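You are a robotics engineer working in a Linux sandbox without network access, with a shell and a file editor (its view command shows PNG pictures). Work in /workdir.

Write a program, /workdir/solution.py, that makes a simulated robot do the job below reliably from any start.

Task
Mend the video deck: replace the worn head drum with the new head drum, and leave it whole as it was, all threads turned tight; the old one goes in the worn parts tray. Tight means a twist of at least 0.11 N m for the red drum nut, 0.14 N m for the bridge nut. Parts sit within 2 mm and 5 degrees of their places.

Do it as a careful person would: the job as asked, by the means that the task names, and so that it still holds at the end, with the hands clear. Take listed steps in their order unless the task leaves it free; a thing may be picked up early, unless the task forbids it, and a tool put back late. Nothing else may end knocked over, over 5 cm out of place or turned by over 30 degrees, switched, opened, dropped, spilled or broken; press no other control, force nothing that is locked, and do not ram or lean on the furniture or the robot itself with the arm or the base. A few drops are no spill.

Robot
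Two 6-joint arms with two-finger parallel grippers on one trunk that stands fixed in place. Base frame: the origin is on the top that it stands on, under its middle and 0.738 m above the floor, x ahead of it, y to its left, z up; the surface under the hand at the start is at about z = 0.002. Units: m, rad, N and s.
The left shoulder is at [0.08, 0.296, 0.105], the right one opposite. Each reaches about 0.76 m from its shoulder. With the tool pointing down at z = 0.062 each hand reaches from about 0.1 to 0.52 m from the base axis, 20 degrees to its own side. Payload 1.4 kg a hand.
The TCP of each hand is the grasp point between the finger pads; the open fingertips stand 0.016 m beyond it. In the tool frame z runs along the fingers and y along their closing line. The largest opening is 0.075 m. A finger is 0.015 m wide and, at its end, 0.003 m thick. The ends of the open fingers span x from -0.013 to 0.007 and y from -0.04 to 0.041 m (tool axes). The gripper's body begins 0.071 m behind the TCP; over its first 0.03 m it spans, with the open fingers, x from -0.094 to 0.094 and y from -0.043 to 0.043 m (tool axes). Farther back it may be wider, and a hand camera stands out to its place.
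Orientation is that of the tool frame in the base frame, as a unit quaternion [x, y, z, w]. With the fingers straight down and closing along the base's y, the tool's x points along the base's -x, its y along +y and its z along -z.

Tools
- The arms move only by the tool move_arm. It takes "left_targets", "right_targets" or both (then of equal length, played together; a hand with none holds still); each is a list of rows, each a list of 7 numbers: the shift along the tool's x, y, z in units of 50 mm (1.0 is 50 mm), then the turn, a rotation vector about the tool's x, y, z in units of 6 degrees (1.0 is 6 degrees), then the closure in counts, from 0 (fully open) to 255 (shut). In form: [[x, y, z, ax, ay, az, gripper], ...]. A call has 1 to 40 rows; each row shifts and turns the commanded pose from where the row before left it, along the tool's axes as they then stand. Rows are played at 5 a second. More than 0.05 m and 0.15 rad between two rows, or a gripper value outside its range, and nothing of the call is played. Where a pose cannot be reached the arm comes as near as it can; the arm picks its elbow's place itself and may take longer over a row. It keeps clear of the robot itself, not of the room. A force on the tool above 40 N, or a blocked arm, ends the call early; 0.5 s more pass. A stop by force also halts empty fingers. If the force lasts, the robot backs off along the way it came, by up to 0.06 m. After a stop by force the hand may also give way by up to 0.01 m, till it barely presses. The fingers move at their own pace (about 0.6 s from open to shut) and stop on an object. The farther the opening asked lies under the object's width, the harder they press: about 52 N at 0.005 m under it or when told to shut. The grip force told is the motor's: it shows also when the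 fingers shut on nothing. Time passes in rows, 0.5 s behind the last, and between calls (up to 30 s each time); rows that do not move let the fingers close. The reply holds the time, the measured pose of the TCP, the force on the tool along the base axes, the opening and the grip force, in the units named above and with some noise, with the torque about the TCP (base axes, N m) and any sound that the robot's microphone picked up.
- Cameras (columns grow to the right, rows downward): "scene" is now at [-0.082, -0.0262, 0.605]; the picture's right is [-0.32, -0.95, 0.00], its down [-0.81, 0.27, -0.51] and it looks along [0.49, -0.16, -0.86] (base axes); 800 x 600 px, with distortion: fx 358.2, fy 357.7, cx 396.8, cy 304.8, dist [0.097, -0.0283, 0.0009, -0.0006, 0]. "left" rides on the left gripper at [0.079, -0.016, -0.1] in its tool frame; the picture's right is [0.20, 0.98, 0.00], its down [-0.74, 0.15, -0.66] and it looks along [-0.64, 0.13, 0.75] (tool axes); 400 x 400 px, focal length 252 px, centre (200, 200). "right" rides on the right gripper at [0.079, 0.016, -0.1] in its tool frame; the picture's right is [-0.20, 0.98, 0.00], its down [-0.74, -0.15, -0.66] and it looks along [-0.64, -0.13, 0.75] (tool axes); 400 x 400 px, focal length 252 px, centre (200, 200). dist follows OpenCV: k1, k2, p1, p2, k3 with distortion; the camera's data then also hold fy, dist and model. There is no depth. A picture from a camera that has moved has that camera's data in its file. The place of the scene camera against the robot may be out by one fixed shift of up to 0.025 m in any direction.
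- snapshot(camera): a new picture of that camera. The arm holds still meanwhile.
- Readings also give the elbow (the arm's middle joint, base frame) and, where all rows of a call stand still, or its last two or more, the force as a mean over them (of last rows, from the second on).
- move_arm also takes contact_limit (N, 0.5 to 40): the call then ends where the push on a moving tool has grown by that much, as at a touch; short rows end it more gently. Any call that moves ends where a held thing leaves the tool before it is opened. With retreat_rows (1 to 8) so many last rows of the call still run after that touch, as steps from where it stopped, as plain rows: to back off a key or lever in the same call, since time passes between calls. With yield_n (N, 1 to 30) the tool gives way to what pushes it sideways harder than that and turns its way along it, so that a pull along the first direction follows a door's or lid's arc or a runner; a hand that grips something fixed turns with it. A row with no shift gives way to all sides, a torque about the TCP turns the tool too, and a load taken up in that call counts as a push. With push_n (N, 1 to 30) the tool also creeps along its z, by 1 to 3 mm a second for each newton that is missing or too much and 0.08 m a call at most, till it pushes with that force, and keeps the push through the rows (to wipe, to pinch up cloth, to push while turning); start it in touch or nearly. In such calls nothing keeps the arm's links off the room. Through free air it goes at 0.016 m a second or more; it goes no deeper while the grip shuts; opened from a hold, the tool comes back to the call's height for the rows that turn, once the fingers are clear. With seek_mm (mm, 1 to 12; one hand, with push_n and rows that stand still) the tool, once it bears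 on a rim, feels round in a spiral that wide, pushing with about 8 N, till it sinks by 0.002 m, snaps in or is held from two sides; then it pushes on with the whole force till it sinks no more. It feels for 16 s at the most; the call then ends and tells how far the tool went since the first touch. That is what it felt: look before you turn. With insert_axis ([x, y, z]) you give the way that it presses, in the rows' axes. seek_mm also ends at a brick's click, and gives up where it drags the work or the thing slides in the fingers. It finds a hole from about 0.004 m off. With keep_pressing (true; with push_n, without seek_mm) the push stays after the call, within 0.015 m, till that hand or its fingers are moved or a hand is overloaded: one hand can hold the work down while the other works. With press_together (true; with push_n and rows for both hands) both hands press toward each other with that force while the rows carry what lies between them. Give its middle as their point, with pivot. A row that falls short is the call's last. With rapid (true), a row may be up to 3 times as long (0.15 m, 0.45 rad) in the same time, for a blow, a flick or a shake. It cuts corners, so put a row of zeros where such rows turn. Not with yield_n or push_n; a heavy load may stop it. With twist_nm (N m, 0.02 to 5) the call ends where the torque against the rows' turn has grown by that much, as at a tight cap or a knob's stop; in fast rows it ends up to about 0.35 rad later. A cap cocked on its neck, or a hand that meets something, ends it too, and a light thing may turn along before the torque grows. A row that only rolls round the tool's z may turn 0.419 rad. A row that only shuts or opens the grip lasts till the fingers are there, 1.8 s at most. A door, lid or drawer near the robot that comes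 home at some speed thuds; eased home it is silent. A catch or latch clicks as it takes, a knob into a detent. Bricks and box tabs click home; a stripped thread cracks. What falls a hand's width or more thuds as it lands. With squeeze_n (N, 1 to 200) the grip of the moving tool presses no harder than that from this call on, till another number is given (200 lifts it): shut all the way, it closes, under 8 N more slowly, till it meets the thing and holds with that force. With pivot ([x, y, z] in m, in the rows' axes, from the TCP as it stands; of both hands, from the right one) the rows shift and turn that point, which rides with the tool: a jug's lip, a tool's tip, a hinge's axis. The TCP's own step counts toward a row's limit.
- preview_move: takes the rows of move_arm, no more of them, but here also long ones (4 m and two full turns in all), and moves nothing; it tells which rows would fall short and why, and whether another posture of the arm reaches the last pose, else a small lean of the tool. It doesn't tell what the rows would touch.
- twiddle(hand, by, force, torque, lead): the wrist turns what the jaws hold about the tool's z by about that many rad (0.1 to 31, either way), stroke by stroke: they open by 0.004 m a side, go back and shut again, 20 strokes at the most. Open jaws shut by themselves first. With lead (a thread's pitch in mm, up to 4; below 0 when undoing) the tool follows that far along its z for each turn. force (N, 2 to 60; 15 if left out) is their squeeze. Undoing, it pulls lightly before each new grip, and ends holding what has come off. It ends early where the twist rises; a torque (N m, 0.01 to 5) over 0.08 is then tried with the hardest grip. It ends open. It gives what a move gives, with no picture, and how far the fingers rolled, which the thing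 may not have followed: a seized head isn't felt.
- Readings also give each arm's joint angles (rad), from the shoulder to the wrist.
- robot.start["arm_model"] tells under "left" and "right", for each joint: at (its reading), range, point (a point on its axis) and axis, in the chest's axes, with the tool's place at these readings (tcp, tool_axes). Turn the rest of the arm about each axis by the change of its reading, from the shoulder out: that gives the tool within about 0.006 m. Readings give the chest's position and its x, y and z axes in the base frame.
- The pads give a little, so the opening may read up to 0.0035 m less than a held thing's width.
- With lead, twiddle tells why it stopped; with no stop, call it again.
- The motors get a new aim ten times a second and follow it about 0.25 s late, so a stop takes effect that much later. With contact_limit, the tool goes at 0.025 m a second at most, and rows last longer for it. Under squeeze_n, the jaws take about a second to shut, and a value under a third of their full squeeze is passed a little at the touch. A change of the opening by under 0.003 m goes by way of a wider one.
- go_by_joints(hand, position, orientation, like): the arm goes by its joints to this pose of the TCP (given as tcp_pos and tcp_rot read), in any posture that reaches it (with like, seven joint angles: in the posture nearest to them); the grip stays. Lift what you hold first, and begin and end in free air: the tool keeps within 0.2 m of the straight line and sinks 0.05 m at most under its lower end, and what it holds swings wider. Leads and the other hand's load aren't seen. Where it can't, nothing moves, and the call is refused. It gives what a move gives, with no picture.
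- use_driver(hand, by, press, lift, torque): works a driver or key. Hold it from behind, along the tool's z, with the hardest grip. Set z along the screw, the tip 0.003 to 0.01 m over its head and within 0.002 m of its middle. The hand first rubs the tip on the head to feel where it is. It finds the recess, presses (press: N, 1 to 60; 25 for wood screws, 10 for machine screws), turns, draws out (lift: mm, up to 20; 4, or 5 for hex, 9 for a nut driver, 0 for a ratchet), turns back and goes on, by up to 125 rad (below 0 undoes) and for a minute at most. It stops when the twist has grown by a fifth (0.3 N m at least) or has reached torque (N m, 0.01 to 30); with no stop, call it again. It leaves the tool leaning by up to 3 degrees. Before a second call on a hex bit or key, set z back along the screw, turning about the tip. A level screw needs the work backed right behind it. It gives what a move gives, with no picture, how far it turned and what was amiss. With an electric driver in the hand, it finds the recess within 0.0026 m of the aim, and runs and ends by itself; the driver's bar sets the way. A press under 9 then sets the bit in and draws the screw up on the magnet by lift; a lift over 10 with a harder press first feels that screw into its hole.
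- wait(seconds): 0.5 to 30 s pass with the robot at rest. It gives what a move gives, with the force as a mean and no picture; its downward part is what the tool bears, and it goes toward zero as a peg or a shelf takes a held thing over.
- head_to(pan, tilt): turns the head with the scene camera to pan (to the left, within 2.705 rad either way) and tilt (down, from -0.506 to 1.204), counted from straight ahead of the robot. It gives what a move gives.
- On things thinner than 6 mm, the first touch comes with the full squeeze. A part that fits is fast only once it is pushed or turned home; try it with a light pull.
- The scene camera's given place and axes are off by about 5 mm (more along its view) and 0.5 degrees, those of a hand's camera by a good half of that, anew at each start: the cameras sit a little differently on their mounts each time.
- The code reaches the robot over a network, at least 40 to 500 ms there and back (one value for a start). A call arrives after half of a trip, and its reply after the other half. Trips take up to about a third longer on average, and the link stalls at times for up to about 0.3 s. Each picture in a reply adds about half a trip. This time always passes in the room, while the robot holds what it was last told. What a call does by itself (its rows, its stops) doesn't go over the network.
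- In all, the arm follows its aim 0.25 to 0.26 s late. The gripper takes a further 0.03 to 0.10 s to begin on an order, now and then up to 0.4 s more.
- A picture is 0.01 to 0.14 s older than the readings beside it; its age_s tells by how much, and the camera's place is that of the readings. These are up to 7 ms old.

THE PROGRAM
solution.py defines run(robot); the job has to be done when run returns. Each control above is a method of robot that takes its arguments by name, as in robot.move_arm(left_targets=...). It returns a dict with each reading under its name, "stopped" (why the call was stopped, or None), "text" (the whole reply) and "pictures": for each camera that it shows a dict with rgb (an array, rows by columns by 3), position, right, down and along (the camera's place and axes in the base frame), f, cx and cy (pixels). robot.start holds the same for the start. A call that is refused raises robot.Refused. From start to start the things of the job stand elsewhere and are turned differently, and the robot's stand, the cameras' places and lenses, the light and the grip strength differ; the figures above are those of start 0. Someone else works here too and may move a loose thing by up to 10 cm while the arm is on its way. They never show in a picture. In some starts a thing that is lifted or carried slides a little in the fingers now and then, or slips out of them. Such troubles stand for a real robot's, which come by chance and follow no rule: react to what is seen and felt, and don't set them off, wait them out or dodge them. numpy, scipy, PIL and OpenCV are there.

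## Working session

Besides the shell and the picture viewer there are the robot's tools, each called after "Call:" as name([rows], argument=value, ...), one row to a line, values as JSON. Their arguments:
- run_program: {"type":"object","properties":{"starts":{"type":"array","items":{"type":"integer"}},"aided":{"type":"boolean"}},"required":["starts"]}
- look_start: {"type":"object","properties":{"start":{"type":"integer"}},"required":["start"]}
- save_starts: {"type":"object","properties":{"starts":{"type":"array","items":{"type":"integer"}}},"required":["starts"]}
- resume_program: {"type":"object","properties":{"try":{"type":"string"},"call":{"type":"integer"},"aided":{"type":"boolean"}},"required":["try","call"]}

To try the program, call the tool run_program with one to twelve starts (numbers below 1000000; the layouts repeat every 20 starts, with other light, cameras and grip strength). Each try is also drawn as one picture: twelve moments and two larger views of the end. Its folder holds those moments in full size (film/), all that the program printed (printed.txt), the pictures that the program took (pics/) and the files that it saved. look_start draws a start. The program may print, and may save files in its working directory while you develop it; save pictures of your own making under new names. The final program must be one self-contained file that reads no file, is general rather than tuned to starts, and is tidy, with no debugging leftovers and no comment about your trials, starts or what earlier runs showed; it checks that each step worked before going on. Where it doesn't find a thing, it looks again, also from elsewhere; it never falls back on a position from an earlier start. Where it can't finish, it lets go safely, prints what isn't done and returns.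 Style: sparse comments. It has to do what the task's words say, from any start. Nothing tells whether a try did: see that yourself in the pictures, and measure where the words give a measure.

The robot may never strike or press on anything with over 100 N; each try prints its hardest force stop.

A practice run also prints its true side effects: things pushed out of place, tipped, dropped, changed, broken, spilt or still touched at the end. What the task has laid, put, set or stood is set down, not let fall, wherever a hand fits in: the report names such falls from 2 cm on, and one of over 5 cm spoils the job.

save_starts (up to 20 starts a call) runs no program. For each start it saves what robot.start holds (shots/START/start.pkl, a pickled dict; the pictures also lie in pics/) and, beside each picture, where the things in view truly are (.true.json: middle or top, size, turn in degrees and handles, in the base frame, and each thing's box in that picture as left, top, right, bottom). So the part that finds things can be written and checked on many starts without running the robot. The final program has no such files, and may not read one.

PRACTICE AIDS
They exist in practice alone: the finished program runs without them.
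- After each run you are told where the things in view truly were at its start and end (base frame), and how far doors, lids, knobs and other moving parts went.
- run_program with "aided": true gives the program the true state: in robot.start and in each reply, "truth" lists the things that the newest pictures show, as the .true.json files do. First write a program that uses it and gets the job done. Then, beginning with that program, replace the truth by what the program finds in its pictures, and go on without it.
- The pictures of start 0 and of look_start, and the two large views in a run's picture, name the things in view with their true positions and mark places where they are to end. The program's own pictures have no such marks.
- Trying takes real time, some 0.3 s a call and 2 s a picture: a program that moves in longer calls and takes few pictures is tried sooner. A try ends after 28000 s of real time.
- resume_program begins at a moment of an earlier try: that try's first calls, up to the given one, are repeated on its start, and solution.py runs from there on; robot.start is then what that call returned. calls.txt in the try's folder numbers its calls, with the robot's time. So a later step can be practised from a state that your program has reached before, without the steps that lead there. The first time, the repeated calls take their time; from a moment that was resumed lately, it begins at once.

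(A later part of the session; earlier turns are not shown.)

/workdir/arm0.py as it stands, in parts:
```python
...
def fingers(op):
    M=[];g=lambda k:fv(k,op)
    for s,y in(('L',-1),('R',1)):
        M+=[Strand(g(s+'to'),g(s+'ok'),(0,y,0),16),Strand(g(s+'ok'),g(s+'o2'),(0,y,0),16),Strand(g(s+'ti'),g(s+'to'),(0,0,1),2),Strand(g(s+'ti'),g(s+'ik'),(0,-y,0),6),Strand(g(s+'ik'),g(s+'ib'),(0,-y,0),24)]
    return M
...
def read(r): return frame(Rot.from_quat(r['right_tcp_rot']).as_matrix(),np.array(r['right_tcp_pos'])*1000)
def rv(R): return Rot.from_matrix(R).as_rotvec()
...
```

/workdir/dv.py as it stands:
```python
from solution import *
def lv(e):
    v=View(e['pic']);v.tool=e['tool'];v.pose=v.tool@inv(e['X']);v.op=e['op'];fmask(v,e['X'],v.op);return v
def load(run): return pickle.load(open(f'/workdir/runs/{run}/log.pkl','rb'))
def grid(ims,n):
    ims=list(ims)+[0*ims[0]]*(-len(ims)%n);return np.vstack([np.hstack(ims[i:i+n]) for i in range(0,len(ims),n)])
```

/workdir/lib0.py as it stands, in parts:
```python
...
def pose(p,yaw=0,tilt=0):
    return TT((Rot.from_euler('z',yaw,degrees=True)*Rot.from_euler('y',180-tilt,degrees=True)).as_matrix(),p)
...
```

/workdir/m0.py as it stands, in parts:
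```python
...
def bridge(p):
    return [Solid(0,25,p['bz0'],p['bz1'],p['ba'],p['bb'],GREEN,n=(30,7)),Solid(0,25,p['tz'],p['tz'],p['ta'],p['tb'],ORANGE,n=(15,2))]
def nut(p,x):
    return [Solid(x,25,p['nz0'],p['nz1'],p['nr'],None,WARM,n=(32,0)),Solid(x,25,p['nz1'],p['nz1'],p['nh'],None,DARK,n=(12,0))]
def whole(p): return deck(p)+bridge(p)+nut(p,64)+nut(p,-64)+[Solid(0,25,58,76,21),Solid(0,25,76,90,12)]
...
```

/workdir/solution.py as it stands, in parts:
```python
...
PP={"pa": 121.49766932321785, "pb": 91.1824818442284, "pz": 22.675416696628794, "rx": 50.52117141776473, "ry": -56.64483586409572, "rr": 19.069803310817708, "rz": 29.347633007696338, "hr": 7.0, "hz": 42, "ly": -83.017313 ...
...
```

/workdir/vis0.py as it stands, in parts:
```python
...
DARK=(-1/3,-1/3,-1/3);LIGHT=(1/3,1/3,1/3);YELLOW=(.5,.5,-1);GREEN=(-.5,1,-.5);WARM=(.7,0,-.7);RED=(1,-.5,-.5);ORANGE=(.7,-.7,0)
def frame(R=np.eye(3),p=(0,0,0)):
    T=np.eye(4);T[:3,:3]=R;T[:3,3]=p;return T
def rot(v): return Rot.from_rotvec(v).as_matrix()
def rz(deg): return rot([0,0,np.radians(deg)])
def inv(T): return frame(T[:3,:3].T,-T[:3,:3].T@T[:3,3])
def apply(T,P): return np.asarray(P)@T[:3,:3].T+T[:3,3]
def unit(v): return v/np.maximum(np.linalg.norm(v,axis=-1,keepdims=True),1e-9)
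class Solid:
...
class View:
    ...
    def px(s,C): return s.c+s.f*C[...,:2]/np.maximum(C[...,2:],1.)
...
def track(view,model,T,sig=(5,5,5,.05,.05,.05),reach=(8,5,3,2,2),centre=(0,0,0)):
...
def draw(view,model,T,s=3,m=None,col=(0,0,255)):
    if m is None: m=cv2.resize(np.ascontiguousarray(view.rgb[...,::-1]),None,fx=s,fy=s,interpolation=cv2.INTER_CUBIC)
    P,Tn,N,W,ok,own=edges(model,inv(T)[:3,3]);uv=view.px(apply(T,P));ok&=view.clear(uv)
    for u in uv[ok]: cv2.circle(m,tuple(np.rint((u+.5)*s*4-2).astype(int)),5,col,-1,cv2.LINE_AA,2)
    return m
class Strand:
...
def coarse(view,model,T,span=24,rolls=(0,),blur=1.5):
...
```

```bash
cd /workdir; cat > k3.py <<'E'
from dv import *
R=[]
for st in range(20):
    s=pickle.load(open(f'shots/{st}/start.pkl','rb'));v=View(s['pictures']['right']);G=inv(v.pose)@read(s);op=s['right_opening']*1000
    X,q=track(v,fingers(op),G,sig=(3,3,3,.007,.007,.007),reach=(12,8,5,3,2,2),centre=inv(G)[:3,3]);R.append(inv(X)[:3,3]);print(st,round(q['share'],2),inv(X)[:3,3],inv(G)[:3,3],np.degrees(rv(X[:3,:3]@G[:3,:3].T)))
print(np.mean(R,0),np.std(R,0))
ims=[]
for st in (21,14,8,23):
    L=load(f'009_start{st}')
    for e in L[1:4]:
        v=View(e['pic']);G=inv(v.pose)@e['tool']
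        X,q=track(v,fingers(e['op']),G,sig=(3,3,3,.007,.007,.007),reach=(12,8,5,3,2,2),centre=inv(G)[:3,3]);print(st,e['op'],round(q['share'],2),inv(X)[:3,3],np.degrees(rv(X[:3,:3]@G[:3,:3].T)))
        if st==21: ims.append(draw(v,fingers(e['op']),e['X'],s=3)[400:1100,100:1100])
cv2.imwrite('v/a.png',cv2.resize(np.vstack(ims),None,fx=.7,fy=.7))
E
python3 k3.py
```

```text
0 0.92 [ 79.83  16.23 -99.58] [  78.93   15.5  -100.17] [ 0.03  0.01 -0.01]
1 0.73 [ 77.87  16.94 -99.76] [  77.62   16.01 -100.02] [-0.16 -0.1  -0.18]
2 0.69 [  77.9    17.66 -101.88] [ 80.05  16.45 -99.73] [ 0.14 -0.1  -0.11]
3 0.77 [  79.49   16.7  -100.46] [ 77.62  15.6  -99.77] [ 0.08 -0.12  0.  ]
4 0.36 [  80.1    17.17 -104.3 ] [  77.46   15.55 -100.24] [ 0.06 -0.02 -0.11]
5 0.69 [  76.22   17.22 -100.04] [  78.85   15.21 -100.09] [ 0.04 -0.16 -0.02]
6 0.77 [  79.42   15.07 -102.48] [  79.19   15.66 -100.07] [-0.02 -0.11 -0.39]
7 0.54 [  79.08   16.24 -100.91] [ 79.32  15.5  -99.91] [ 0.03 -0.08  0.06]
8 0.8 [ 79.91  14.83 -99.84] [  79.33   15.7  -100.11] [-0.01 -0.14 -0.38]
9 0.78 [  77.93   16.63 -104.49] [ 79.91  16.15 -99.98] [0.22 0.03 0.01]
10 0.77 [  81.72   14.44 -103.26] [  79.44   15.35 -100.03] [-0.02 -0.19 -0.48]
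11 0.93 [  77.36   17.84 -100.18] [  77.43   16.7  -100.2 ] [ 0.06 -0.11 -0.23]
12 0.85 [ 76.52  13.88 -98.93] [  79.54   16.55 -100.07] [-0.   -0.05 -0.48]
13 0.95 [  78.29   15.86 -104.62] [  77.47   16.02 -100.03] [-0.05 -0.13 -0.25]
14 0.77 [  75.97   18.47 -101.16] [ 79.85  17.05 -99.87] [-0.21 -0.23 -0.21]
15 0.74 [ 76.06  15.19 -95.4 ] [ 78.92  15.1  -99.62] [-0.1  -0.04 -0.11]
16 0.84 [ 79.24  17.27 -98.31] [  77.85   17.41 -100.11] [-0.09 -0.12 -0.5 ]
17 0.81 [  81.86   16.44 -101.41] [  79.3    16.36 -100.02] [-0.21 -0.09 -0.3 ]
18 0.88 [  76.61   15.52 -100.39] [ 78.55  15.25 -99.76] [ 0.08 -0.11 -0.31]
19 0.84 [ 74.02  15.01 -97.74] [ 78.12  16.9  -99.81] [ 0.02 -0.11 -0.47]
[  78.27   16.23 -100.76] [1.96 1.2  2.28]
21 74.89999999999999 0.98 [ 76.47  15.36 -95.51] [-0.06 -0.02 -0.36]
21 45.1 0.98 [ 76.74  15.49 -95.92] [-0.07  0.01 -0.28]
21 22.0 1.0 [ 76.8   15.81 -96.12] [-0.04  0.12 -0.35]
14 74.89999999999999 0.98 [  76.01   18.34 -101.18] [-0.22 -0.28 -0.19]
14 45.1 1.0 [  76.45   18.29 -101.58] [-0.14 -0.33 -0.14]
14 22.1 0.89 [  76.83   18.4  -102.27] [-0.16 -0.34 -0.18]
8 74.89999999999999 0.97 [ 79.98  14.79 -99.77] [ 0.03 -0.15 -0.38]
8 45.1 0.98 [  80.3    14.82 -100.07] [ 0.07 -0.15 -0.35]
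8 22.0 1.0 [ 79.98  14.82 -99.85] [ 0.01 -0.12 -0.36]
23 75.2 0.97 [ 82.51  14.79 -99.79] [ 0.07 -0.15 -0.55]
23 44.8 0.98 [ 81.89  14.73 -99.05] [ 0.01 -0.12 -0.5 ]
23 22.0 1.0 [ 82.19  14.98 -99.49] [ 0.03 -0.05 -0.55]
```

View /workdir/v/a.png

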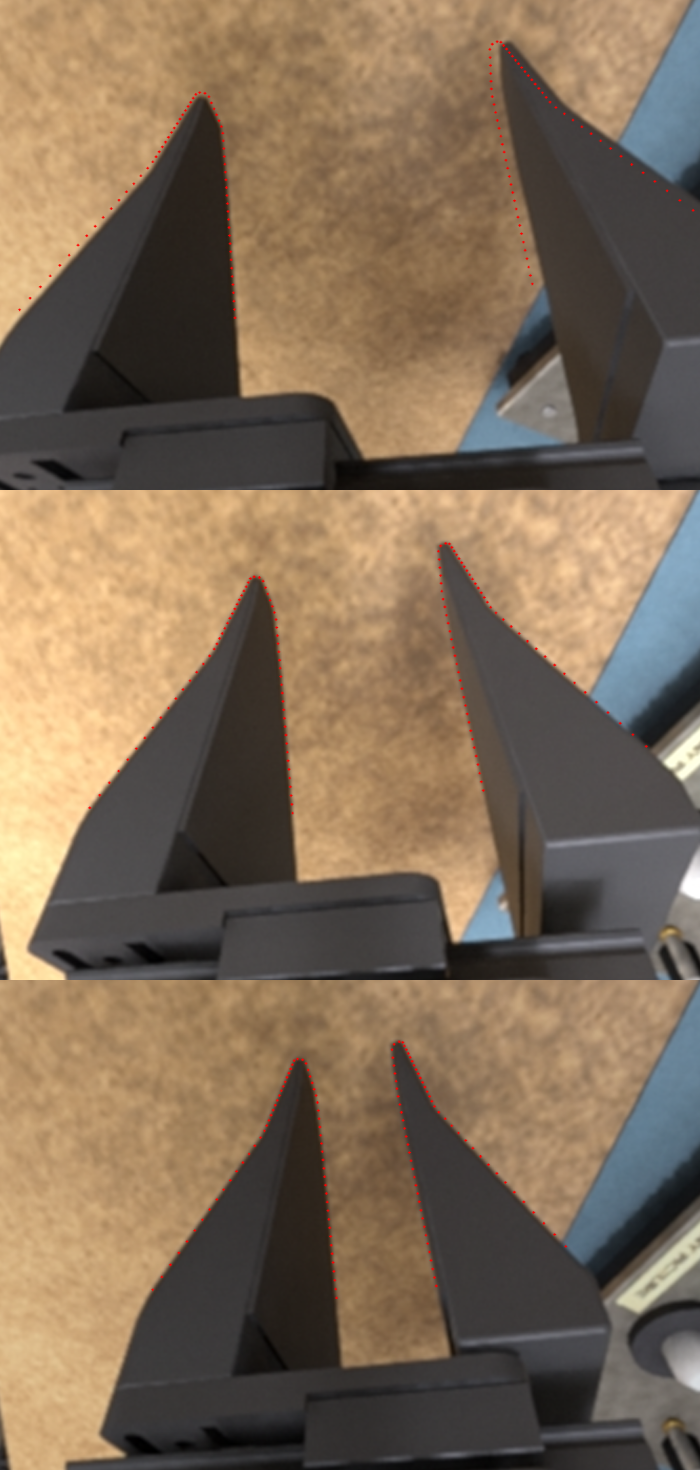

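```bash
cd /workdir; sed -i 's/^def rot(v): .*/def rot(v): return cv2.Rodrigues(np.array(v,float))[0]/' vis0.py
cat > arm1.py <<'E'
import pickle,time,json,os,sys
np.set_printoptions(precision=2,suppress=True,linewidth=170)
FV={'Lto': (4.2, -3.2, 15.1), 'Lti': (2.5, -1.1, 16.2), 'Lik': (-8.8, -0.7, 14.2), 'Lib': (-43.8, -2.7, -25.2), 'Lok': (4.2, -8.2, -11.9), 'Lo2': (4.8, -23.3, -49.0), 'Rti': (3.2, -0.7, 14.7), 'Rto': (3.2, 2.0, 16.1), 'Rok': (3.4, 6.9, -12.0), 'Ro2': (3.6, 22.4, -49.7), 'Rik': (-9.1, -1.3, 11.4), 'Rib': (-44.1, 0.7, -24.9)}
def fv(k,op): return np.array(FV[k])+[.9,.7+op/2*(1 if k[0]=='R' else -1),.6]
def fingers(op):
    M=[];g=lambda k:fv(k,op)
    for s,y in(('L',-1),('R',1)):
        M+=[Strand(g(s+'to'),g(s+'ok'),(0,y,0),16),Strand(g(s+'ok'),g(s+'o2'),(0,y,0),16),Strand(g(s+'ti'),g(s+'to'),(0,0,1),2),Strand(g(s+'ti'),g(s+'ik'),(0,-y,0),6),Strand(g(s+'ik'),g(s+'ib'),(0,-y,0),24)]
    return M
def fmask(v,X,op):
    m=np.zeros_like(v.free)
    for s in 'LR':
        P=[fv(s+k,op) for k in('o2','ok','to','ti','ik','ib')];uv=v.px(apply(X,P))
        uv=np.vstack([uv,uv[-1]+(uv[-1]-uv[-2])*2,uv[0]+(uv[0]-uv[1])*2]);cv2.fillPoly(m,[np.rint(uv).astype(np.int32)],1)
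    m[305:]=1;v.free=1-cv2.dilate(m,cv2.getStructuringElement(cv2.MORPH_ELLIPSE,(7,7)))
def down(yaw,lean): return rz(yaw)@rot([0,np.radians(180-lean),0])
def holding(R,G,p): return frame(R,np.asarray(p,float)-R@np.asarray(G,float))
def read(r): return frame(Rot.from_quat(r['right_tcp_rot']).as_matrix(),np.array(r['right_tcp_pos'])*1000)
def rv(R): return Rot.from_matrix(R).as_rotvec()
def azim(p): return np.degrees(np.arctan2(p[1]+300,p[0]-60))
def shift(T,d): return frame(T[:3,:3],T[:3,3]+d)
def about(p,v): R=rot(v);return frame(R,p-R@p)
def twist(x): return frame(rot(x[3:]),x[:3])
def untwist(T): return np.r_[T[:3,3],rv(T[:3,:3])]
def yaw_of(T): return np.degrees(np.arctan2(T[1,0],T[0,0]))
def pp(T): return f'{T[:3,3]} {Rot.from_matrix(T[:3,:3]).as_euler("xyz",degrees=True)}'
class Chain:
    def __init__(s,start):
        m=start['arm_model']['right'];k=[i for i,(lo,hi) in enumerate(m['range']) if hi>lo];chest=np.array(start['chest position'])
        s.P=(np.array(m['point'])[k]+chest)*1000;s.A=unit(np.array(m['axis'])[k]);s.q0=np.array(m['at'])[k];s.lo,s.hi=np.array(m['range'])[k].T
        s.T0=frame(Rot.from_matrix(np.array(m['tool_axes']).T).as_matrix(),(np.array(m['tcp'])+chest)*1000)
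    def forward(s,q):
        T=np.eye(4);A=[];P=[]
        for a,p,d in zip(s.A,s.P,q-s.q0):
            A.append(T[:3,:3]@a);P.append(apply(T,p));T=T@about(p,a*d)
        return T@s.T0,np.array(A),np.array(P)
    def solve(s,T):
        q=s.q0.copy();q[0]=np.radians(azim(T[:3,3]));q[5]=(q[0]-np.radians(yaw_of(T[:,1:]))+1.5*np.pi)%(2*np.pi)-np.pi
        for _ in range(25):
            F,A,P=s.forward(q);e=np.r_[(T[:3,3]-F[:3,3])/300,rv(T[:3,:3]@F[:3,:3].T)]
            if np.abs(e).max()<1e-4: return min((q-s.lo).min(),(s.hi-q).min(),q[2]-.35),A,P,q
            J=np.c_[np.cross(A,F[:3,3]-P)/300,A];d=np.linalg.solve(J@J.T+1e-4*np.eye(6),J@e)
            q+=d*min(1,.5/np.abs(d).max());q[2]=max(q[2],.2)
        return -1,A,P,q
class Frame:
    """x: 6 joint offsets, 2 sags, 6 hand, 4 deck"""
    SIG=np.r_[.015,.015,.02,.035,.035,.035,.003,.004,2,2,2,.01,.01,.01,15,15,.7,.1]
    def __init__(s,start):
        s.chain=Chain(start);s.x=np.zeros(18);s.C=np.diag(s.SIG**2)
    def error(s,T,A,P,x):
        d=x[:6].copy();hand=apply(T,[0,0,-90]);mass=((P[1]+P[2])/2,1.2),((P[2]+P[3])/2,.9),(P[4],.4),(hand,.8)
        for j in(1,2): d[j]+=x[5+j]*(sum(np.cross(p-P[j],[0,0,-.0098*m])@A[j] for p,m in mass[j-1:])-(5,4)[j-1])
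        E=np.eye(4)
        for a,p,k in zip(A,P,d): E=E@about(p,a*k)
        return E@T@twist(x[8:14])
    def true(s,T): return s.error(T,*s.chain.solve(T)[1:3],s.x)
    def aim(s,T):
        U=T
        for _ in range(3): U=U@inv(s.true(U))@T
        return U
    def margin(s,T): return s.chain.solve(T@inv(s.true(T))@T)[0]
    def deck(s,x=None):
        x=s.x if x is None else x;return frame(rot([0,0,x[17]]),x[14:17])
    def place_deck(s,D):
        s.x[[14,15,17]]=D[0,3],D[1,3],np.radians(yaw_of(D))
        for k in(14,15,17): s.C[k]=s.C[:,k]=0;s.C[k,k]=s.SIG[k]**2
    def update(s,T,seen,cov,centre):
        A,P=s.chain.solve(T)[1:3];c=frame(p=centre)
        miss=lambda x:untwist(inv(seen@c)@inv(s.error(T,A,P,x))@s.deck(x)@c)
        R=cov+np.diag([.4**2]*3+[.003**2]*3);x=s.x.copy()
        for _ in range(3):
            e=miss(x);J=np.stack([(miss(x+d)-e)/d.sum() for d in np.diag(s.SIG*1e-3)],1)
            S=J@s.C@J.T+R;K=s.C@J.T@np.linalg.inv(S);inn=e+J@(s.x-x);x=s.x-K@inn
        s.x=x;s.C=s.C-K@S@K.T
        return inn@np.linalg.solve(S,inn)
class Arm:
    def __init__(s,robot,state=None):
        s.robot=robot;s.r=robot.start;s.log=[];s.calls=0
        if state:
            st=pickle.load(open(state,'rb'));s.__dict__.update(st);s.F=Frame.__new__(Frame);s.F.chain=Chain(st['start']);s.F.x,s.F.C=st['Fx']
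            if 'right_tcp_pos' not in s.r: s.r=st['r0']
        else:
            s.start={k:robot.start[k] for k in('arm_model','chest position')}
            s.cmd=read(s.r);s.grip=0;s.given=inv(View(s.r['pictures']['right']).pose)@s.cmd;s.X=s.given.copy();s.F=Frame(robot.start);s.mem={}
    def keep(s,name):
        s.r0=s.r;s.Fx=s.F.x,s.F.C;print('KEEP',name,'call',s.calls)
        pickle.dump({k:v for k,v in s.__dict__.items() if k not in('robot','r','log','v','F')},open(name+'.pkl','wb'))
    def call(s,name,**k):
        s.calls+=1;r=getattr(s.robot,name)(**k)
        if 'right_tcp_pos' in r: s.r=r
        for l in r['text'].split('\n'):
            if not l.startswith(('left_','right_','time_s','chest','head','right joints allow','taken')): print('   >>',l)
        return r
    @property
    def at(s): return s.F.true(read(s.r))
    @property
    def width(s): return s.r['right_opening']*1000
    def play(s,Ts,grips=None,**k):
        grips=grips or [s.grip]*len(Ts)
        for i in range(0,len(Ts),40):
            rows=[];T=s.cmd
            for N,g in zip(Ts[i:i+40],grips[i:i+40]):
                d=untwist(inv(T)@N);unit_=np.r_[50,50,50,[np.radians(6)]*3];d=np.round(d/unit_,3);T=T@twist(d*unit_)
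                rows.append([*map(float,d),float(g)])
            s.call('move_arm',right_targets=rows,**k);s.cmd=T;s.grip=g
            if s.r['stopped'] or 'out of reach' in s.r['text']:
                s.cmd=read(s.r);break
        return s.r
    def steps(s,A,T,step=30,ang=.12):
        v=rv(T[:3,:3]@A[:3,:3].T);d=T[:3,3]-A[:3,3]
        n=int(max(1,np.ceil(np.linalg.norm(d)/step),np.ceil(np.linalg.norm(v)/ang)))
        return [frame(rot(v*i/n)@A[:3,:3],A[:3,3]+d*i/n) for i in range(1,n+1)]
    def go(s,*Ts,step=30,ang=.12,**k):
        path=[s.cmd]
        for T in Ts:
            m=s.F.margin(T)
            if m<.02: print('   MARGIN',m,pp(T))
            path+=s.steps(path[-1],s.F.aim(T),step,ang)
        return s.play(path[1:],**k)
    def nudge(s,d,step=4,**k): return s.play(s.steps(s.cmd,shift(s.cmd,d),step),**k)
    def settle(s,T,tol=.4,n=5,gain=.8,axes=(1,1,1),G=(0,0,0)):
        for i in range(n):
            e=(apply(T,G)-apply(s.at,G))*axes
            if np.linalg.norm(e)<tol: break
            s.nudge(gain*e)
    def jaws(s,w,**k):
        s.grip=round(float(np.clip((75-w)/75*255,0,255)));return s.play([s.cmd],**k)
    def snap(s,tag=''):
        r=s.call('snapshot',camera='right');v=View(r['pictures']['right'])
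        v.read=v.pose@s.given;v.tool=s.F.true(v.read);v.pose=v.tool@inv(s.X);v.op=s.width;fmask(v,s.X,v.op)
        s.log.append(dict(tag=tag,pic=r['pictures']['right'],tool=v.tool,read=v.read,X=s.X,op=v.op,cmd=s.cmd,r=s.r,D=s.F.deck()));s.v=v;return v
    def calibrate(s):
        v=s.snap('cal');v.free[:]=1
        s.X,q=track(v,fingers(v.op),s.given,sig=(3,3,3,.007,.007,.007),reach=(12,8,5,3,2,2),centre=inv(s.given)[:3,3]);print('cal',q['share'],inv(s.X)[:3,3])
    def save(s): pickle.dump(s.log,open('log.pkl','wb'))
    def show(s,tag='',G=(0,0,0)):
        r=s.r;T=read(r)
        print(tag,r['time_s'],apply(inv(s.F.deck())@s.at,G).round(1),'lag',(T[:3,3]-s.cmd[:3,3]).round(1),np.degrees(rv(T[:3,:3]@s.cmd[:3,:3].T)).round(1),'F',r['right_ft_force'],'M',r['right_wrist_torque'],round(s.width,1),r['right_grasp_force'],r['stopped'] or '')
    def look(s,model,tag='',wide=False,at=(0,25,100)):
        v=s.snap(tag);C=inv(v.pose)@s.F.deck()
        if wide: C,_=coarse(v,model,C,span=40,rolls=(-6,-3,0,3,6))
        C,q=track(v,model,C,sig=(20,20,20,.1,.1,.1),reach=(10,6,4,3,2,2) if wide else (5,3,2,2),centre=(0,0,50))
        chi=s.F.update(v.read,inv(s.X)@C,q['cov'],(0,0,50)) if q['share']>.55 else -1
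        v.tool=s.F.true(v.read);v.pose=v.tool@inv(s.X);D=s.F.deck();e=apply(v.pose@C,at)-apply(D,at)
        s.log[-1].update(tool=v.tool,D=D,C=C)
        print('look',tag,q['n'],round(q['share'],2),'chi',round(chi),'res',e);return shift(D,e)
E
cat > mk.sh <<'E'
#!/bin/bash
cd /workdir
( cat vis0.py; grep -v "^from vis0" m0.py; echo "PP=$(cat p0.json)"; cat arm1.py "$@" ) > solution.py
python3 -c "import solution"
E
cat > x0.py <<'E'
NUT=np.array([-1.5,0,9.])
def survey(a,robot):
    t=[t for t in robot.start['truth'] if t['name']=='video deck'][0];C=np.array(t['centre'])*[1000,1000,0];az=azim(C)
    a.F.place_deck(frame(rz(t['yaw']),C));p=a.cmd[:3,3]
    a.go(frame(down(0,15),[p[0],p[1],170]),frame(down(0,5),[230,-330,150]),frame(down(-20,-10),[220,-370,60]))
    a.calibrate();a.go(frame(down(0,5),[230,-330,155]))
    for i,(dx,dy,z,yaw,lean) in enumerate([(-40,0,160,0,5),(0,60,150,-70,10),(50,20,160,0,22),(0,-40,150,70,10),(-60,0,210,0,20),(-100,0,150,0,0)]):
        a.go(frame(down(az+yaw,lean),C+rz(az)@[dx,dy,z]));a.look(whole(PP),'s',wide=i<2)
    print('x',np.degrees(a.F.x[:8]),a.F.x[8:11],np.degrees(a.F.x[11:14]),a.F.x[14:17]-C,np.degrees(a.F.x[17])-t['yaw'])
def arc(a,p,y0,y1,lean,G,dz=0,step=6.5):
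    n=int(np.ceil(abs(y1-y0)/step));return [a.F.aim(holding(down(y0+(y1-y0)*i/n,lean),G,p+[0,0,dz*i/n])) for i in range(1,n+1)]
def part(a,model,T,tag='',sig=(2,2,2,.01,.01,1e-4),v=None,centre=(0,0,0)):
    v=v or a.v;C,q=track(v,model,inv(v.pose)@T,sig=sig,reach=(6,4,2,2),centre=centre);B=v.pose@C
    print('  part',tag,q['n'],round(q['share'],2),pp(inv(a.F.deck())@B),'in hand',pp(inv(v.tool)@B));return B
YN=[Solid(0,0,-3.25,7,10.9,None,WARM,n=(32,0)),Solid(0,0,7,7,2.6,None,DARK,n=(12,0))]
def undo(a,p,lean,G,half,n,pitch=.8,wide=32,squeeze=20):
    az=azim(p);p=p.copy()
    for i in range(n):
        a.jaws(0,squeeze_n=squeeze);dz=pitch*2*half/360
        a.play(arc(a,p,az-half,az+half,lean,G,dz));p[2]+=dz;a.show(f'stroke {i}',G)
        if i==n-1: break
        a.jaws(wide);a.play(arc(a,p,az+half,az-half,lean,G))
    return p
def set_down(a,T,G,wide):
    a.go(shift(T,[0,0,5]));a.show('above',G)
    for k in range(5): a.nudge([0,0,-2]);a.show('down',G)
    a.jaws(wide);a.show('open',G);a.go(shift(T,[0,0,30]))
E
cat > e6.py <<'E'
def run(robot):
    sys.stdout=open('out.txt','w')
    a=Arm(robot)
    try:
        survey(a,robot);a.jaws(34);a.keep('s0')
        for k,x in enumerate((-64,64)):
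            M=whole(PP) if k==0 else deck(PP)+bridge(PP)+nut(PP,64)
            p=apply(a.F.deck(),[x,25,112]);az=azim(p);lean=15 if k else 8;half=45 if k else 60
            T=holding(down(az-half,lean),NUT,p);a.go(shift(T,[0,0,22]))
            p=apply(a.look(M,'nut',at=(x,25,112)),[x,25,112]);T=holding(down(az-half,lean),NUT,p);a.go(T,step=6);a.settle(T);a.show('at',NUT)
            p=undo(a,p,lean,NUT,half,15 if k else 11);a.play(arc(a,p,az+half,az,lean,NUT));
            a.keep(f's{k}a')
            for j in range(4):
                a.nudge([0,0,5]);a.show('lift',NUT);a.look(deck(PP)+bridge(PP),'lift');B=part(a,YN,frame(p=apply(a.at,NUT+[0,0,2])))
            a.go(holding(down(az,20),NUT,p+[0,0,45]));a.look(deck(PP)+bridge(PP),'lift')
            q=np.array([240,-400-50*k,9.]);a.mem[k]=q;R=down(azim(q),lean)
            a.go(holding(R,NUT,q+[0,0,150]));set_down(a,holding(R,NUT,q),NUT,34);a.snap('parked');a.go(holding(R,NUT,q+[0,0,150]))
            a.keep(f's{k}b')
    finally: a.save();sys.stdout.flush()
E
./mk.sh x0.py e6.py
cat > t2.py <<'E'
from dv import *
out=pickle.load(open('k1.pkl','rb'))
for st,(D,res,start) in out.items():
    F=Frame(start);F.place_deck(D);res=[r for r in res if r['q']['share']>.6]
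    for i,r in enumerate([res[k] for k in (0,5,2,8,10,11)]+res):
        T=r['e']['tool'];seen=inv(r['e']['X'])@r['C'];e=apply(F.true(T)@seen,[0,25,100])-apply(F.deck(),[0,25,100])
        if i<6: chi=F.update(T,seen,r['q']['cov'],(0,0,50))
        if st in(21,8):print(st,i,e,round(chi))
    t=time.time();U=F.aim(F.true(T));print(untwist(inv(U)@T),time.time()-t,F.margin(T))
E
python3 t2.py
```

```text
21 0 [7.09 7.46 5.15] 5
21 1 [-1.2 -2.7  0.4] 1
21 2 [ 1.46 -2.41  1.58] 4
21 3 [ 0.89 -1.63 -0.47] 6
21 4 [ 1.2  -0.03  2.95] 12
21 5 [-0.52  0.41 -1.04] 5
21 6 [-0.16  0.52 -0.11] 5
21 7 [-0.22  0.36  0.3 ] 5
21 8 [-0.04  0.31  0.87] 5
21 9 [-0.09 -1.36  0.06] 5
21 10 [-0.52  0.19  0.45] 5
21 11 [-0.48 -0.17 -0.45] 5
21 12 [-0.13 -1.01  0.17] 5
21 13 [ 0.37 -1.16 -0.03] 5
21 14 [ 0.44 -0.61 -0.46] 5
21 15 [ 0.11 -0.07 -0.01] 5
21 16 [ 0.81 -0.12  0.4 ] 5
21 17 [-0.27  0.1  -0.49] 5
21 18 [ 2.21 -0.94  1.07] 5
21 19 [ 0.97 -0.34 -0.39] 5
21 20 [-0.69  0.25 -0.36] 5
21 21 [ 0.32 -0.91  1.07] 5
[ 0. -0.  0. -0.  0. -0.] 0.004184246063232422 0.7547101700604691
[ 0. -0.  0.  0.  0.  0.] 0.004168272018432617 0.7199390875983726
8 0 [ 4.72 -0.8  -0.5 ] 3
8 1 [-0.77 -4.05  0.38] 3
8 2 [0.01 0.49 2.25] 7
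8 3 [ 1.   -1.91 -1.02] 11
8 4 [1.11 0.65 2.97] 16
8 5 [ 0.47  0.46 -1.12] 3
8 6 [-0.16  0.6  -0.05] 3
8 7 [0.14 0.35 0.23] 3
8 8 [-0.16  0.05  1.18] 3
8 9 [ 0.08 -1.08  0.23] 3
8 10 [ 0.04 -0.09  0.06] 3
8 11 [-0.62 -0.22 -0.69] 3
8 12 [ 0.55 -1.33  0.03] 3
8 13 [ 0.33 -0.87  0.03] 3
8 14 [ 0.54 -0.73 -0.84] 3
8 15 [-0.05  0.71 -0.09] 3
8 16 [0.62 0.42 0.38] 3
8 17 [ 0.42  0.26 -0.66] 3
8 18 [ 2.26 -1.07  1.4 ] 3
8 19 [3.4  0.17 2.04] 3
8 20 [ 1.43  0.23 -0.32] 3
8 21 [ 0.04  0.3  -0.5 ] 3
8 22 [ 0.86 -0.03  1.55] 3
[-0. -0.  0.  0.  0.  0.] 0.004252195358276367 0.7126593516715681
[ 0. -0.  0.  0.  0. -0.] 0.004179716110229492 0.7131328798687157
```

Call:
run_program(starts=[0,21], aided=true)

```text
start 0: the program ran to its end; ended at 353 s after 176 calls; force stops 1, the hardest at 40 N; side effects: none; picture: runs/010_start0/film.png
truly, at the start (base frame, m): video deck middle [0.354, -0.177, 0.056], turned -50.0 degrees; new head drum middle [0.522, -0.371, 0.023], turned -13.0 degrees; drum rotor middle [0.373, -0.161, 0.071], turned -50.0 degrees; earth bridge middle [0.373, -0.161, 0.097], turned -50.0 degrees; bridge nut middle [0.332, -0.112, 0.11], turned -50.0 degrees; bridge nut middle [0.414, -0.21, 0.11], turned -50.0 degrees; worn head drum middle [0.373, -0.161, 0.055], turned -50.0 degrees; worn parts tray top [0.128, -0.083, 0.006], turned -28.0 degrees; drum pad middle [0.495, -0.363, 0.007], turned -27.0 degrees; video deck leaflet middle [0.607, -0.055, 0.135], turned -43.0 degrees; worn parts tray middle [0.128, -0.083, 0.017], turned -28.0 degrees
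truly, at the end (base frame, m): video deck middle [0.248, -0.347, 0.056], turned -114.0 degrees; new head drum middle [0.522, -0.371, 0.023], turned -13.0 degrees; drum rotor middle [0.27, -0.358, 0.071], turned -114.0 degrees; earth bridge middle [0.27, -0.358, 0.097], turned -115.0 degrees; red drum nut middle [0.27, -0.358, 0.083], turned -114.0 degrees; bridge nut middle [0.296, -0.3, 0.113], turned 49.0 degrees; bridge nut middle [0.243, -0.416, 0.112], turned 109.0 degrees; worn head drum middle [0.27, -0.358, 0.055], turned -114.0 degrees; worn parts tray top [0.128, -0.083, 0.006], turned -28.0 degrees; drum pad middle [0.495, -0.363, 0.007], turned -27.0 degrees; worn parts tray middle [0.128, -0.083, 0.017], turned -28.0 degrees; video deck leaflet middle [0.607, -0.055, 0.135], turned -43.0 degrees

start 21: the program crashed; ended at 191 s after 98 calls; force stops 0; side effects: deck nut is still touched; picture: runs/010_start21/film.png
truly, at the start (base frame, m): video deck middle [0.407, -0.25, 0.056], turned -60.0 degrees; new head drum middle [0.542, -0.39, 0.022], turned -114.0 degrees; drum rotor middle [0.429, -0.237, 0.071], turned -60.0 degrees; earth bridge middle [0.429, -0.237, 0.097], turned -60.0 degrees; red drum nut middle [0.429, -0.237, 0.083], turned -60.0 degrees; bridge nut middle [0.397, -0.182, 0.11], turned -60.0 degrees; bridge nut middle [0.461, -0.293, 0.11], turned -60.0 degrees; worn head drum middle [0.429, -0.237, 0.055], turned -60.0 degrees; worn parts tray top [0.266, -0.004, 0.006], turned -64.0 degrees; drum pad middle [0.588, -0.391, 0.007], turned -74.0 degrees; worn parts tray middle [0.266, -0.004, 0.017], turned -64.0 degrees; video deck leaflet middle [0.557, 0.052, 0.135], turned -49.0 degrees
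truly, at the end (base frame, m): video deck middle [0.378, -0.272, 0.056], turned -45.0 degrees; new head drum middle [0.542, -0.39, 0.022], turned -114.0 degrees; drum rotor middle [0.396, -0.255, 0.071], turned -44.0 degrees; earth bridge middle [0.396, -0.254, 0.097], turned -45.0 degrees; bridge nut middle [0.35, -0.209, 0.113], turned 92.0 degrees; bridge nut middle [0.442, -0.299, 0.11], turned -44.0 degrees; worn head drum middle [0.396, -0.254, 0.055], turned -45.0 degrees; worn parts tray top [0.266, -0.004, 0.006], turned -64.0 degrees; drum pad middle [0.588, -0.391, 0.007], turned -74.0 degrees; worn parts tray middle [0.266, -0.004, 0.017], turned -64.0 degrees; video deck leaflet middle [0.557, 0.052, 0.135], turned -49.0 degrees
Traceback (most recent call last):
  File "solution.py", line 339, in run
    p=undo(a,p,lean,NUT,half,15 if k else 11);a.play(arc(a,p,az+half,az,lean,NUT));
  File "solution.py", line 321, in undo
    a.play(arc(a,p,az-half,az+half,lean,G,dz));p[2]+=dz;a.show(f'stroke {i}',G)
    ~~~~~~^^^^^^^^^^^^^^^^^^^^^^^^^^^^^^^^^^^^
  File "solution.py", line 260, in play
    s.call('move_arm',right_targets=rows,**k);s.cmd=T;s.grip=g
    ~~~~~~^^^^^^^^^^^^^^^^^^^^^^^^^^^^^^^^^^^
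  File "solution.py", line 244, in call
    s.calls+=1;r=getattr(s.robot,name)(**k)
                 ~~~~~~~~~~~~~~~~~~~~~^^^^^
Refused: row 1 steps farther than a row can; nothing moved
```

```bash
cd /workdir; cut -c1-200 runs/010_start0/out.txt | head -70; echo; cut -c1-200 runs/010_start21/out.txt | sed -n 8,50p
```

```text
cal 0.984375 [ 79.84  16.09 -99.61]
look s 502 0.88 chi 0 res [-0.02 -0.01 -0.  ]
look s 527 0.81 chi 3 res [-0.01 -0.05 -0.1 ]
look s 222 0.94 chi 12 res [-0.03 -0.29  0.67]
look s 472 0.89 chi 5 res [ 0.37 -0.15 -0.59]
look s 477 0.92 chi 3 res [ 0.1   0.29 -0.07]
look s 426 0.91 chi 6 res [ 0.76 -0.45 -0.44]
x [-0.01  0.17 -0.47  0.91 -0.28 -1.12  0.02  0.2 ] [ 2.13 -0.85  0.1 ] [ 0.21  0.47 -0.09] [-1.14 -1.23  0.11] 0.21031969790045935
KEEP s0 call 16
look nut 462 0.82 chi 3 res [-0.58  0.15  0.18]
at 31.8 [-64.3  25.  111.9] lag [-1.1  1.   2.6] [ 0.2  0.1 -0.1] F [0.2, 0.6, 1.6] M [0.01, 0.03, -0.02] 33.7 0.1 
stroke 0 37.9 [-64.5  25.7 113. ] lag [0.9 0.7 0.6] [ 0.4  0.2 -0.4] F [-4.2, -1.5, -2.5] M [-0.04, -0.03, -0.08] 20.7 19.8 
stroke 1 49.6 [-63.5  24.4 113.2] lag [ 0.5 -0.8  0.5] [-0.4  0.3 -0.7] F [1.3, 0.9, 0.5] M [-0.01, -0.07, -0.07] 21.3 15.9 
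stroke 2 61.3 [-63.8  24.7 113.1] lag [ 0.5 -0.4  0.1] [-0.4  0.3 -0.6] F [1.3, 0.9, 3.4] M [0.04, -0.13, -0.1] 21.1 19.6 
stroke 3 73.2 [-63.8  24.6 114.4] lag [ 0.5 -0.4  1.2] [-0.4  0.3 -0.7] F [1.7, 1.1, 1.3] M [-0.01, -0.18, -0.06] 21.1 18.1 
stroke 4 84.8 [-63.8  24.5 113.9] lag [ 0.3 -0.5  0.4] [-0.6  0.3 -0.8] F [1.1, 1.2, 0.0] M [-0.03, -0.17, -0.05] 21.1 18.9 
stroke 5 96.5 [-62.9  24.3 114.8] lag [ 0.8 -1.3  1. ] [-0.7  0.1 -0.8] F [-1.8, -2.1, -1.8] M [-0.07, -0.05, -0.11] 20.9 18.0 
stroke 6 108.6 [-63.3  24.3 115.2] lag [ 0.6 -0.9  1.2] [-0.9  0.4 -0.9] F [0.6, -0.7, 0.8] M [0.03, -0.18, -0.07] 21.1 18.8 
stroke 7 120.3 [-63.5  24.3 116.5] lag [ 0.3 -0.8  2.2] [-0.9  0.1 -0.5] F [0.6, 0.6, 0.1] M [-0.05, -0.17, -0.06] 21.3 18.6 
stroke 8 132.0 [-63.5  24.3 116.2] lag [ 0.4 -0.8  1.6] [-0.9  0.4 -0.7] F [0.2, 0.3, 1.0] M [0.0, -0.16, -0.06] 21.1 17.0 
stroke 9 143.6 [-63.6  24.5 116.1] lag [ 0.4 -0.6  1.3] [-0.9 -0.  -0.7] F [2.3, 0.5, 0.4] M [0.02, -0.17, -0.04] 21.1 19.2 
stroke 10 155.4 [-63.1  23.9 117.7] lag [ 0.3 -1.3  2.6] [-1.2  0.2 -0.8] F [5.6, 2.5, 2.7] M [0.07, 0.07, -0.01] 21.1 19.1 
KEEP s0a call 67
lift 159.2 [-64.9  21.8 117.7] lag [-2.5 -1.3 -2.4] [-1.3  0.3  0.7] F [-2.2, -3.0, -4.3] M [0.08, -0.06, 0.01] 21.1 19.1 
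look lift 281 0.91 chi 7 res [ 0.01 -0.02  0.83]
  part  30 0.9 [-65.16  22.8  115.98] [-0.03  0.04 49.79] in hand [-2.45  0.18 10.71] [ 176.69   -6.23 -144.44]
lift 160.6 [-64.2  21.8 117.6] lag [-1.9 -1.6 -7.4] [-1.9  1.2  0.5] F [-6.1, -4.8, -8.7] M [0.04, -0.07, 0.02] 21.1 19.0 
look lift 284 0.9 chi 6 res [-0.15 -0.22  0.78]
  part  30 0.9 [-65.15  22.63 115.96] [-0.02  0.03 49.78] in hand [-2.53  0.19 10.75] [ 177.32   -5.32 -144.6 ]
lift 162.1 [-65.3  21.4 118.1] lag [ -2.9  -0.9 -11.7] [-2.2  1.6  0.5] F [-3.7, -2.3, -10.4] M [0.04, -0.06, 0.03] 21.1 19.0 
look lift 285 0.91 chi 5 res [-0.18 -0.04  0.79]
  part  30 0.7 [-65.44  22.19 116.53] [-0.01  0.02 49.76] in hand [-2.18  0.31 10.25] [ 177.6    -4.91 -144.59]
lift 163.5 [-65.1  21.3 118.4] lag [ -2.8  -1.1 -16.3] [-2.6  2.2  0.5] F [-1.7, -1.7, -12.0] M [-0.02, -0.1, 0.01] 21.1 19.6 
look lift 290 0.92 chi 7 res [-0.18 -0.24  1.04]
  part  30 0.7 [-65.23  22.26 116.64] [-0.01  0.02 49.73] in hand [-2.32  0.26 10.5 ] [ 178.01   -4.35 -144.66]
   >> stopped in row 2 (right hand): the held thing left the tool; the commanded pose is now the measured one
look lift 228 0.89 chi 4 res [-0.29  0.62  0.17]
above 170.2 [  95.7 -227.8   16.6] lag [-0.1  1.   3.1] [-0.1 -0.1  0. ] F [0.4, 0.5, 1.8] M [0.03, 0.06, 0.04] 0.0 7.7 
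down 171.1 [  95.8 -228.5   13.5] lag [-0.6  0.5  2. ] [ 0.   0.1 -0.1] F [-0.3, 1.0, 0.8] M [0.0, 0.04, 0.0] 0.0 7.3 
down 171.9 [  95.9 -227.4   11.7] lag [0.3 1.1 2.2] [0.  0.1 0. ] F [2.0, -2.3, 1.7] M [0.04, 0.04, 0.05] 0.0 7.7 
down 172.8 [  97.1 -228.2    9.4] lag [ 0.4 -0.3  1.9] [-0.1  0.  -0.2] F [2.4, 0.4, 2.7] M [0.01, 0.04, -0.09] 0.0 7.7 
down 173.7 [  97.1 -228.2    9.3] lag [ 0.4 -0.3  3.8] [ 0.   0.  -0.1] F [1.1, 0.2, 4.7] M [0.02, 0.06, -0.01] 0.0 7.4 
down 174.6 [  97.  -228.1    9.2] lag [ 0.5 -0.2  5.8] [ 0.   0.  -0.1] F [0.3, -0.1, 6.8] M [0.0, 0.11, -0.03] 0.0 7.7 
open 176.1 [  94.4 -220.6   10.5] lag [4.3 6.4 7.1] [ 1.8 -1.1 -0. ] F [0.8, 1.5, 2.2] M [-0.05, -0.02, 0.02] 33.7 0.1 
KEEP s0b call 88
look nut 276 0.94 chi 13 res [-0.38  0.66 -0.74]
at 187.7 [ 62.6  25.3 111.5] lag [ 0.7  1.7 -1.7] [0.2 0.2 0.1] F [3.8, 0.2, 0.6] M [-0.01, 0.04, 0.02] 34.0 0.0 
stroke 0 192.8 [ 64.6  24.6 111.6] lag [ 0.4 -1.3  0.1] [-0.6  0.1 -0.2] F [-4.9, -0.4, 0.5] M [-0.07, -0.14, -0.07] 20.7 20.4 
stroke 1 202.6 [ 64.3  25.1 111.3] lag [ 0.6 -0.8 -0.4] [-0.3  0.1 -0.5] F [-7.3, -0.6, -0.6] M [-0.09, -0.2, -0.09] 20.7 18.4 
stroke 2 212.5 [ 64.2  25.  112.6] lag [ 0.5 -0.8  0.7] [-0.4 -0.1 -0.3] F [-3.6, 0.3, -0.1] M [-0.11, -0.06, -0.07] 20.7 20.1 
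stroke 3 222.7 [ 64.1  26.  113.5] lag [ 1.2 -0.1  1.4] [-0.2 -0.2 -0.3] F [2.9, 2.3, 1.4] M [-0.15, -0.14, -0.08] 20.7 18.7 
stroke 4 232.2 [ 64.3  26.  112.2] lag [ 1.3 -0.2 -0.1] [-0.3  0.1 -0.1] F [-5.3, -0.2, -2.3] M [-0.1, -0.14, -0.07] 20.7 17.6 
stroke 5 241.8 [ 64.2  25.4 112.7] lag [ 0.8 -0.5  0.2] [-0.4  0.1 -0.4] F [-3.6, 0.2, -0.6] M [-0.02, -0.01, -0.06] 20.9 18.8 
stroke 6 251.7 [ 64.   26.2 114.3] lag [1.2 0.1 1.6] [-0.1 -0.1 -0.5] F [-1.5, -1.1, -0.4] M [-0.03, 0.0, -0.09] 20.9 18.0 
stroke 7 261.3 [ 63.3  26.7 114. ] lag [1.2 1.  1.1] [-0.3 -0.1 -0.5] F [-1.5, -0.1, -0.4] M [-0.01, 0.03, -0.05] 20.9 17.9 
stroke 8 270.9 [ 64.   26.  114.6] lag [1.1 0.1 1.5] [-0.2 -0.1 -0.3] F [-4.9, -0.6, 0.7] M [-0.04, 0.03, -0.14] 20.9 18.3 
stroke 9 280.8 [ 63.9  26.3 114.6] lag [1.3 0.4 1.3] [-0.3 -0.1 -0.5] F [-1.0, 1.3, -0.2] M [-0.1, 0.06, -0.09] 20.7 20.3 
stroke 10 290.4 [ 63.8  26.3 114.9] lag [1.2 0.4 1.4] [-0.2 -0.1 -0.5] F [-3.2, 0.3, -0.3] M [-0.04, 0.04, -0.07] 20.9 18.3 
stroke 11 300.8 [ 63.7  26.6 115.5] lag [1.4 0.7 1.9] [-0.3  0.1 -0.5] F [3.8, 1.0, 2.5] M [-0.05, -0.03, -0.11] 20.9 18.4 
stroke 12 310.8 [ 63.7  26.6 114.6] lag [1.3 0.7 0.8] [-0.6 -0.  -0.7] F [-2.5, -0.6, 0.9] M [-0.03, 0.06, -0.07] 20.9 18.6 
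stroke 13 320.4 [ 63.5  26.7 114.7] lag [1.4 0.9 0.7] [-0.6  0.2 -0.5] F [-4.4, -0.3, -0.2] M [-0.04, -0.04, -0.08] 20.9 17.5 
stroke 14 330.1 [ 64.   25.7 115.6] lag [ 0.9 -0.1  1.4] [-0.7  0.3 -0.6] F [1.1, 0.0, -0.2] M [-0.1, -0.1, -0.08] 20.7 18.2 
KEEP s1a call 155
lift 333.2 [ 63.   26.  115.7] lag [ 0.6  0.8 -3.5] [-0.4  0.7  0.1] F [-2.9, -1.0, -4.6] M [0.03, -0.05, 0.03] 20.9 18.5 
look lift 178 0.88 chi 8 res [-0.47  0.68  0.17]
  part  30 1.0 [ 63.38  25.08 112.25] [-0.02  0.07 49.74] in hand [-0.08 -0.26 12.2 ] [ 176.49  -13.98 -165.27]
lift 334.6 [ 63.3  25.7 116.1] lag [ 0.7  0.8 -8.2] [-0.5  1.3  0.1] F [-3.5, -1.2, -7.2] M [0.01, -0.14, 0.05] 20.9 18.6 
look lift 183 0.88 chi 6 res [-0.49  0.44  0.63]
  part  30 0.93 [ 63.56  25.01 112.62] [-0.02  0.07 49.77] in hand [-0.19 -0.25 12.3 ] [ 176.73  -13.31 -165.4 ]
lift 336.1 [ 63.9  25.3 116.2] lag [  0.8   0.4 -13. ] [-0.6  1.7  0.1] F [-5.2, -2.0, -11.1] M [0.04, -0.13, 0.0] 20.9 18.6 

x [ 0.12  0.07  0.41  3.44  0.83  1.95 -0.04  0.34] [ 0.75  1.12 -1.29] [0.31 0.67 0.09] [-12.97   0.95   0.27] 0.3933243708617127
KEEP s0 call 16
look nut 481 0.76 chi 1 res [0.13 0.2  0.22]
at 31.4 [-64.2  25.1 112.5] lag [-1.1  0.3  2.9] [0.4 0.  0.3] F [1.2, 1.2, 2.0] M [0.0, 0.04, 0.02] 33.9 0.2 
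stroke 0 37.9 [-66.4  23.8 113.3] lag [-2.4  1.3  0.7] [-0.1  0.3 -0.6] F [-3.6, -0.1, -0.5] M [-0.04, -0.15, -0.07] 21.0 16.7 
stroke 1 49.6 [-66.9  23.9 113.4] lag [-2.6  1.8  0.6] [-0.1  0.3 -0.7] F [0.1, 1.6, 1.5] M [-0.07, -0.1, -0.09] 21.0 16.5 
stroke 2 61.3 [-66.7  23.9 113.5] lag [-2.5  1.6  0.3] [ 0.1  0.4 -0.4] F [1.2, 1.0, 0.7] M [-0.06, -0.07, -0.07] 21.0 16.4 
stroke 3 73.0 [-65.7  23.3 113.3] lag [-2.5  0.5 -0.2] [-0.2  0.5 -0.8] F [-4.8, -2.2, -0.7] M [-0.09, -0.16, -0.06] 21.0 17.3 
stroke 4 85.0 [-66.2  24.3 113.8] lag [-1.9  1.3  0.1] [ 0.1  0.4 -0.7] F [4.5, 3.3, 2.5] M [-0.07, -0.14, -0.08] 21.0 16.5 
stroke 5 96.7 [-66.9  24.6 113.4] lag [-2.   2.2 -0.5] [ 0.2  0.3 -0.4] F [-6.5, -1.5, 0.5] M [-0.09, -0.19, -0.1] 21.0 16.6 
stroke 6 108.4 [-66.6  23.8 113.6] lag [-2.5  1.6 -0.6] [-0.1  0.4 -0.4] F [2.7, 1.8, 1.8] M [0.04, -0.04, -0.06] 21.0 15.9 
stroke 7 120.5 [-65.6  22.9 113.4] lag [-2.8  0.2 -1.2] [-0.5  0.5 -0.8] F [-3.9, -0.9, -0.8] M [0.01, -0.03, -0.07] 21.3 17.0 
stroke 8 132.2 [-65.6  22.8 113.7] lag [-2.8  0.2 -1.1] [-0.4  0.6 -0.6] F [5.0, 1.6, 3.1] M [0.0, 0.02, -0.02] 21.0 16.6 
stroke 9 143.9 [-64.9  22.7 113.8] lag [-2.6 -0.6 -1.3] [-0.4  0.6 -0.6] F [-0.7, -0.4, 0.3] M [-0.03, -0.17, -0.06] 21.0 16.6 
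stroke 10 155.6 [-65.6  23.  114.2] lag [-2.7  0.4 -1.3] [-0.6  0.5 -0.4] F [-1.5, -0.6, -0.8] M [0.0, -0.14, -0.05] 21.0 16.5 
KEEP s0a call 67
lift 159.3 [-65.8  23.5 114.1] lag [-2.3  0.7 -6.3] [-0.5  0.5  0.5] F [-4.2, -1.8, -5.3] M [0.09, -0.14, 0.07] 21.0 17.1 
look lift 276 0.87 chi 11 res [-0.1  -0.07  1.23]
  part  28 0.89 [-64.32  25.65 112.74] [-0.03  0.08 59.57] in hand [-3.16 -0.51 10.51] [ 177.47   -7.06 -159.12]
lift 160.6 [-65.   23.6 114.3] lag [ -1.8   0.3 -11. ] [-0.7  1.3  0.4] F [-2.9, -0.9, -5.6] M [0.0, -0.15, 0.04] 21.0 16.5 
look lift 277 0.86 chi 15 res [ 0.18 -0.47  1.43]
  part  28 0.93 [-63.9   25.71 113.  ] [-0.03  0.09 59.63] in hand [-3.19 -0.51 10.53] [ 177.75   -6.28 -159.26]
lift 162.0 [-65.5  23.5 114.4] lag [ -1.9   0.7 -15.8] [-1.   1.9  0.4] F [-8.6, -2.9, -10.6] M [0.02, -0.13, 0.07] 21.0 16.3 
look lift 278 0.86 chi 15 res [ 0.05 -0.16  1.56]
  part  28 0.89 [-64.23  25.66 113.07] [-0.03  0.08 59.61] in hand [-3.19 -0.51 10.6 ] [ 177.99   -5.57 -159.21]
lift 163.3 [-65.9  23.2 114.8] lag [ -2.3   0.9 -20.3] [-1.2  2.7  0.5] F [-3.3, -1.5, -9.7] M [0.06, -0.11, 0.04] 21.0 16.5 
look lift 281 0.87 chi 15 res [-0.16  0.    1.57]
  part  28 0.89 [-64.55  25.38 113.17] [-0.03  0.08 59.56] in hand [-3.06 -0.47 10.54] [ 178.25   -4.86 -159.16]
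look lift 279 0.83 chi 289 res [-3.67  0.06  4.78]
   >> stopped in row 9 (right hand): the held thing left the tool; the commanded pose is now the measured one
above 169.1 [  52.5 -203.7   16.6] lag [4.2 1.6 3.2] [-0.  -1.1  0.3] F [-2.4, 1.7, 0.0] M [0.02, -0.01, 0.01] 0.0 42.7 
down 169.9 [  52.7 -203.4   14.4] lag [4.6 1.6 2.8] [ 0.2 -0.8  0.3] F [-1.2, 0.5, 3.5] M [0.03, 0.05, 0.06] 0.0 42.9 
down 170.8 [  53.1 -202.9   12. ] lag [5.2 1.6 2.4] [ 0.2 -0.8  0.3] F [-1.3, 1.3, 0.7] M [-0.02, 0.01, 0.06] 0.0 43.1 
down 171.6 [  52.9 -203.    10.8] lag [5.  1.6 3.2] [ 0.2 -0.8  0.2] F [-0.4, -0.4, 0.7] M [0.02, 0.03, -0.03] 0.0 42.7 
down 172.5 [  52.7 -202.6    9.4] lag [5.2 2.1 3.8] [ 0.2 -0.8  0.2] F [0.2, 0.5, 2.7] M [0.09, 0.03, 0.0] 0.0 42.8 
down 173.3 [  52.7 -202.6    9.2] lag [5.2 2.  5.6] [ 0.2 -0.8  0.2] F [-1.1, -0.8, 4.5] M [0.03, 0.08, 0.02] 0.0 43.3 
open 174.6 [  46.2 -191.2   10.6] lag [11.5 13.2  7.1] [ 2.8 -2.6  0.6] F [1.3, 3.6, 6.4] M [-0.12, 0.08, -0.03] 33.6 0.0 
KEEP s0b call 88
look nut 284 0.05 chi -1 res [ 3.64 -4.11 -3.87]
at 188.3 [ 66.8  26.9 116.4] lag [-3.5 14.  68.2] [ 1.9 -5.4  1.6] F [-6.6, 3.4, 28.5] M [-0.38, 0.75, -0.18] 33.9 0.1 
```

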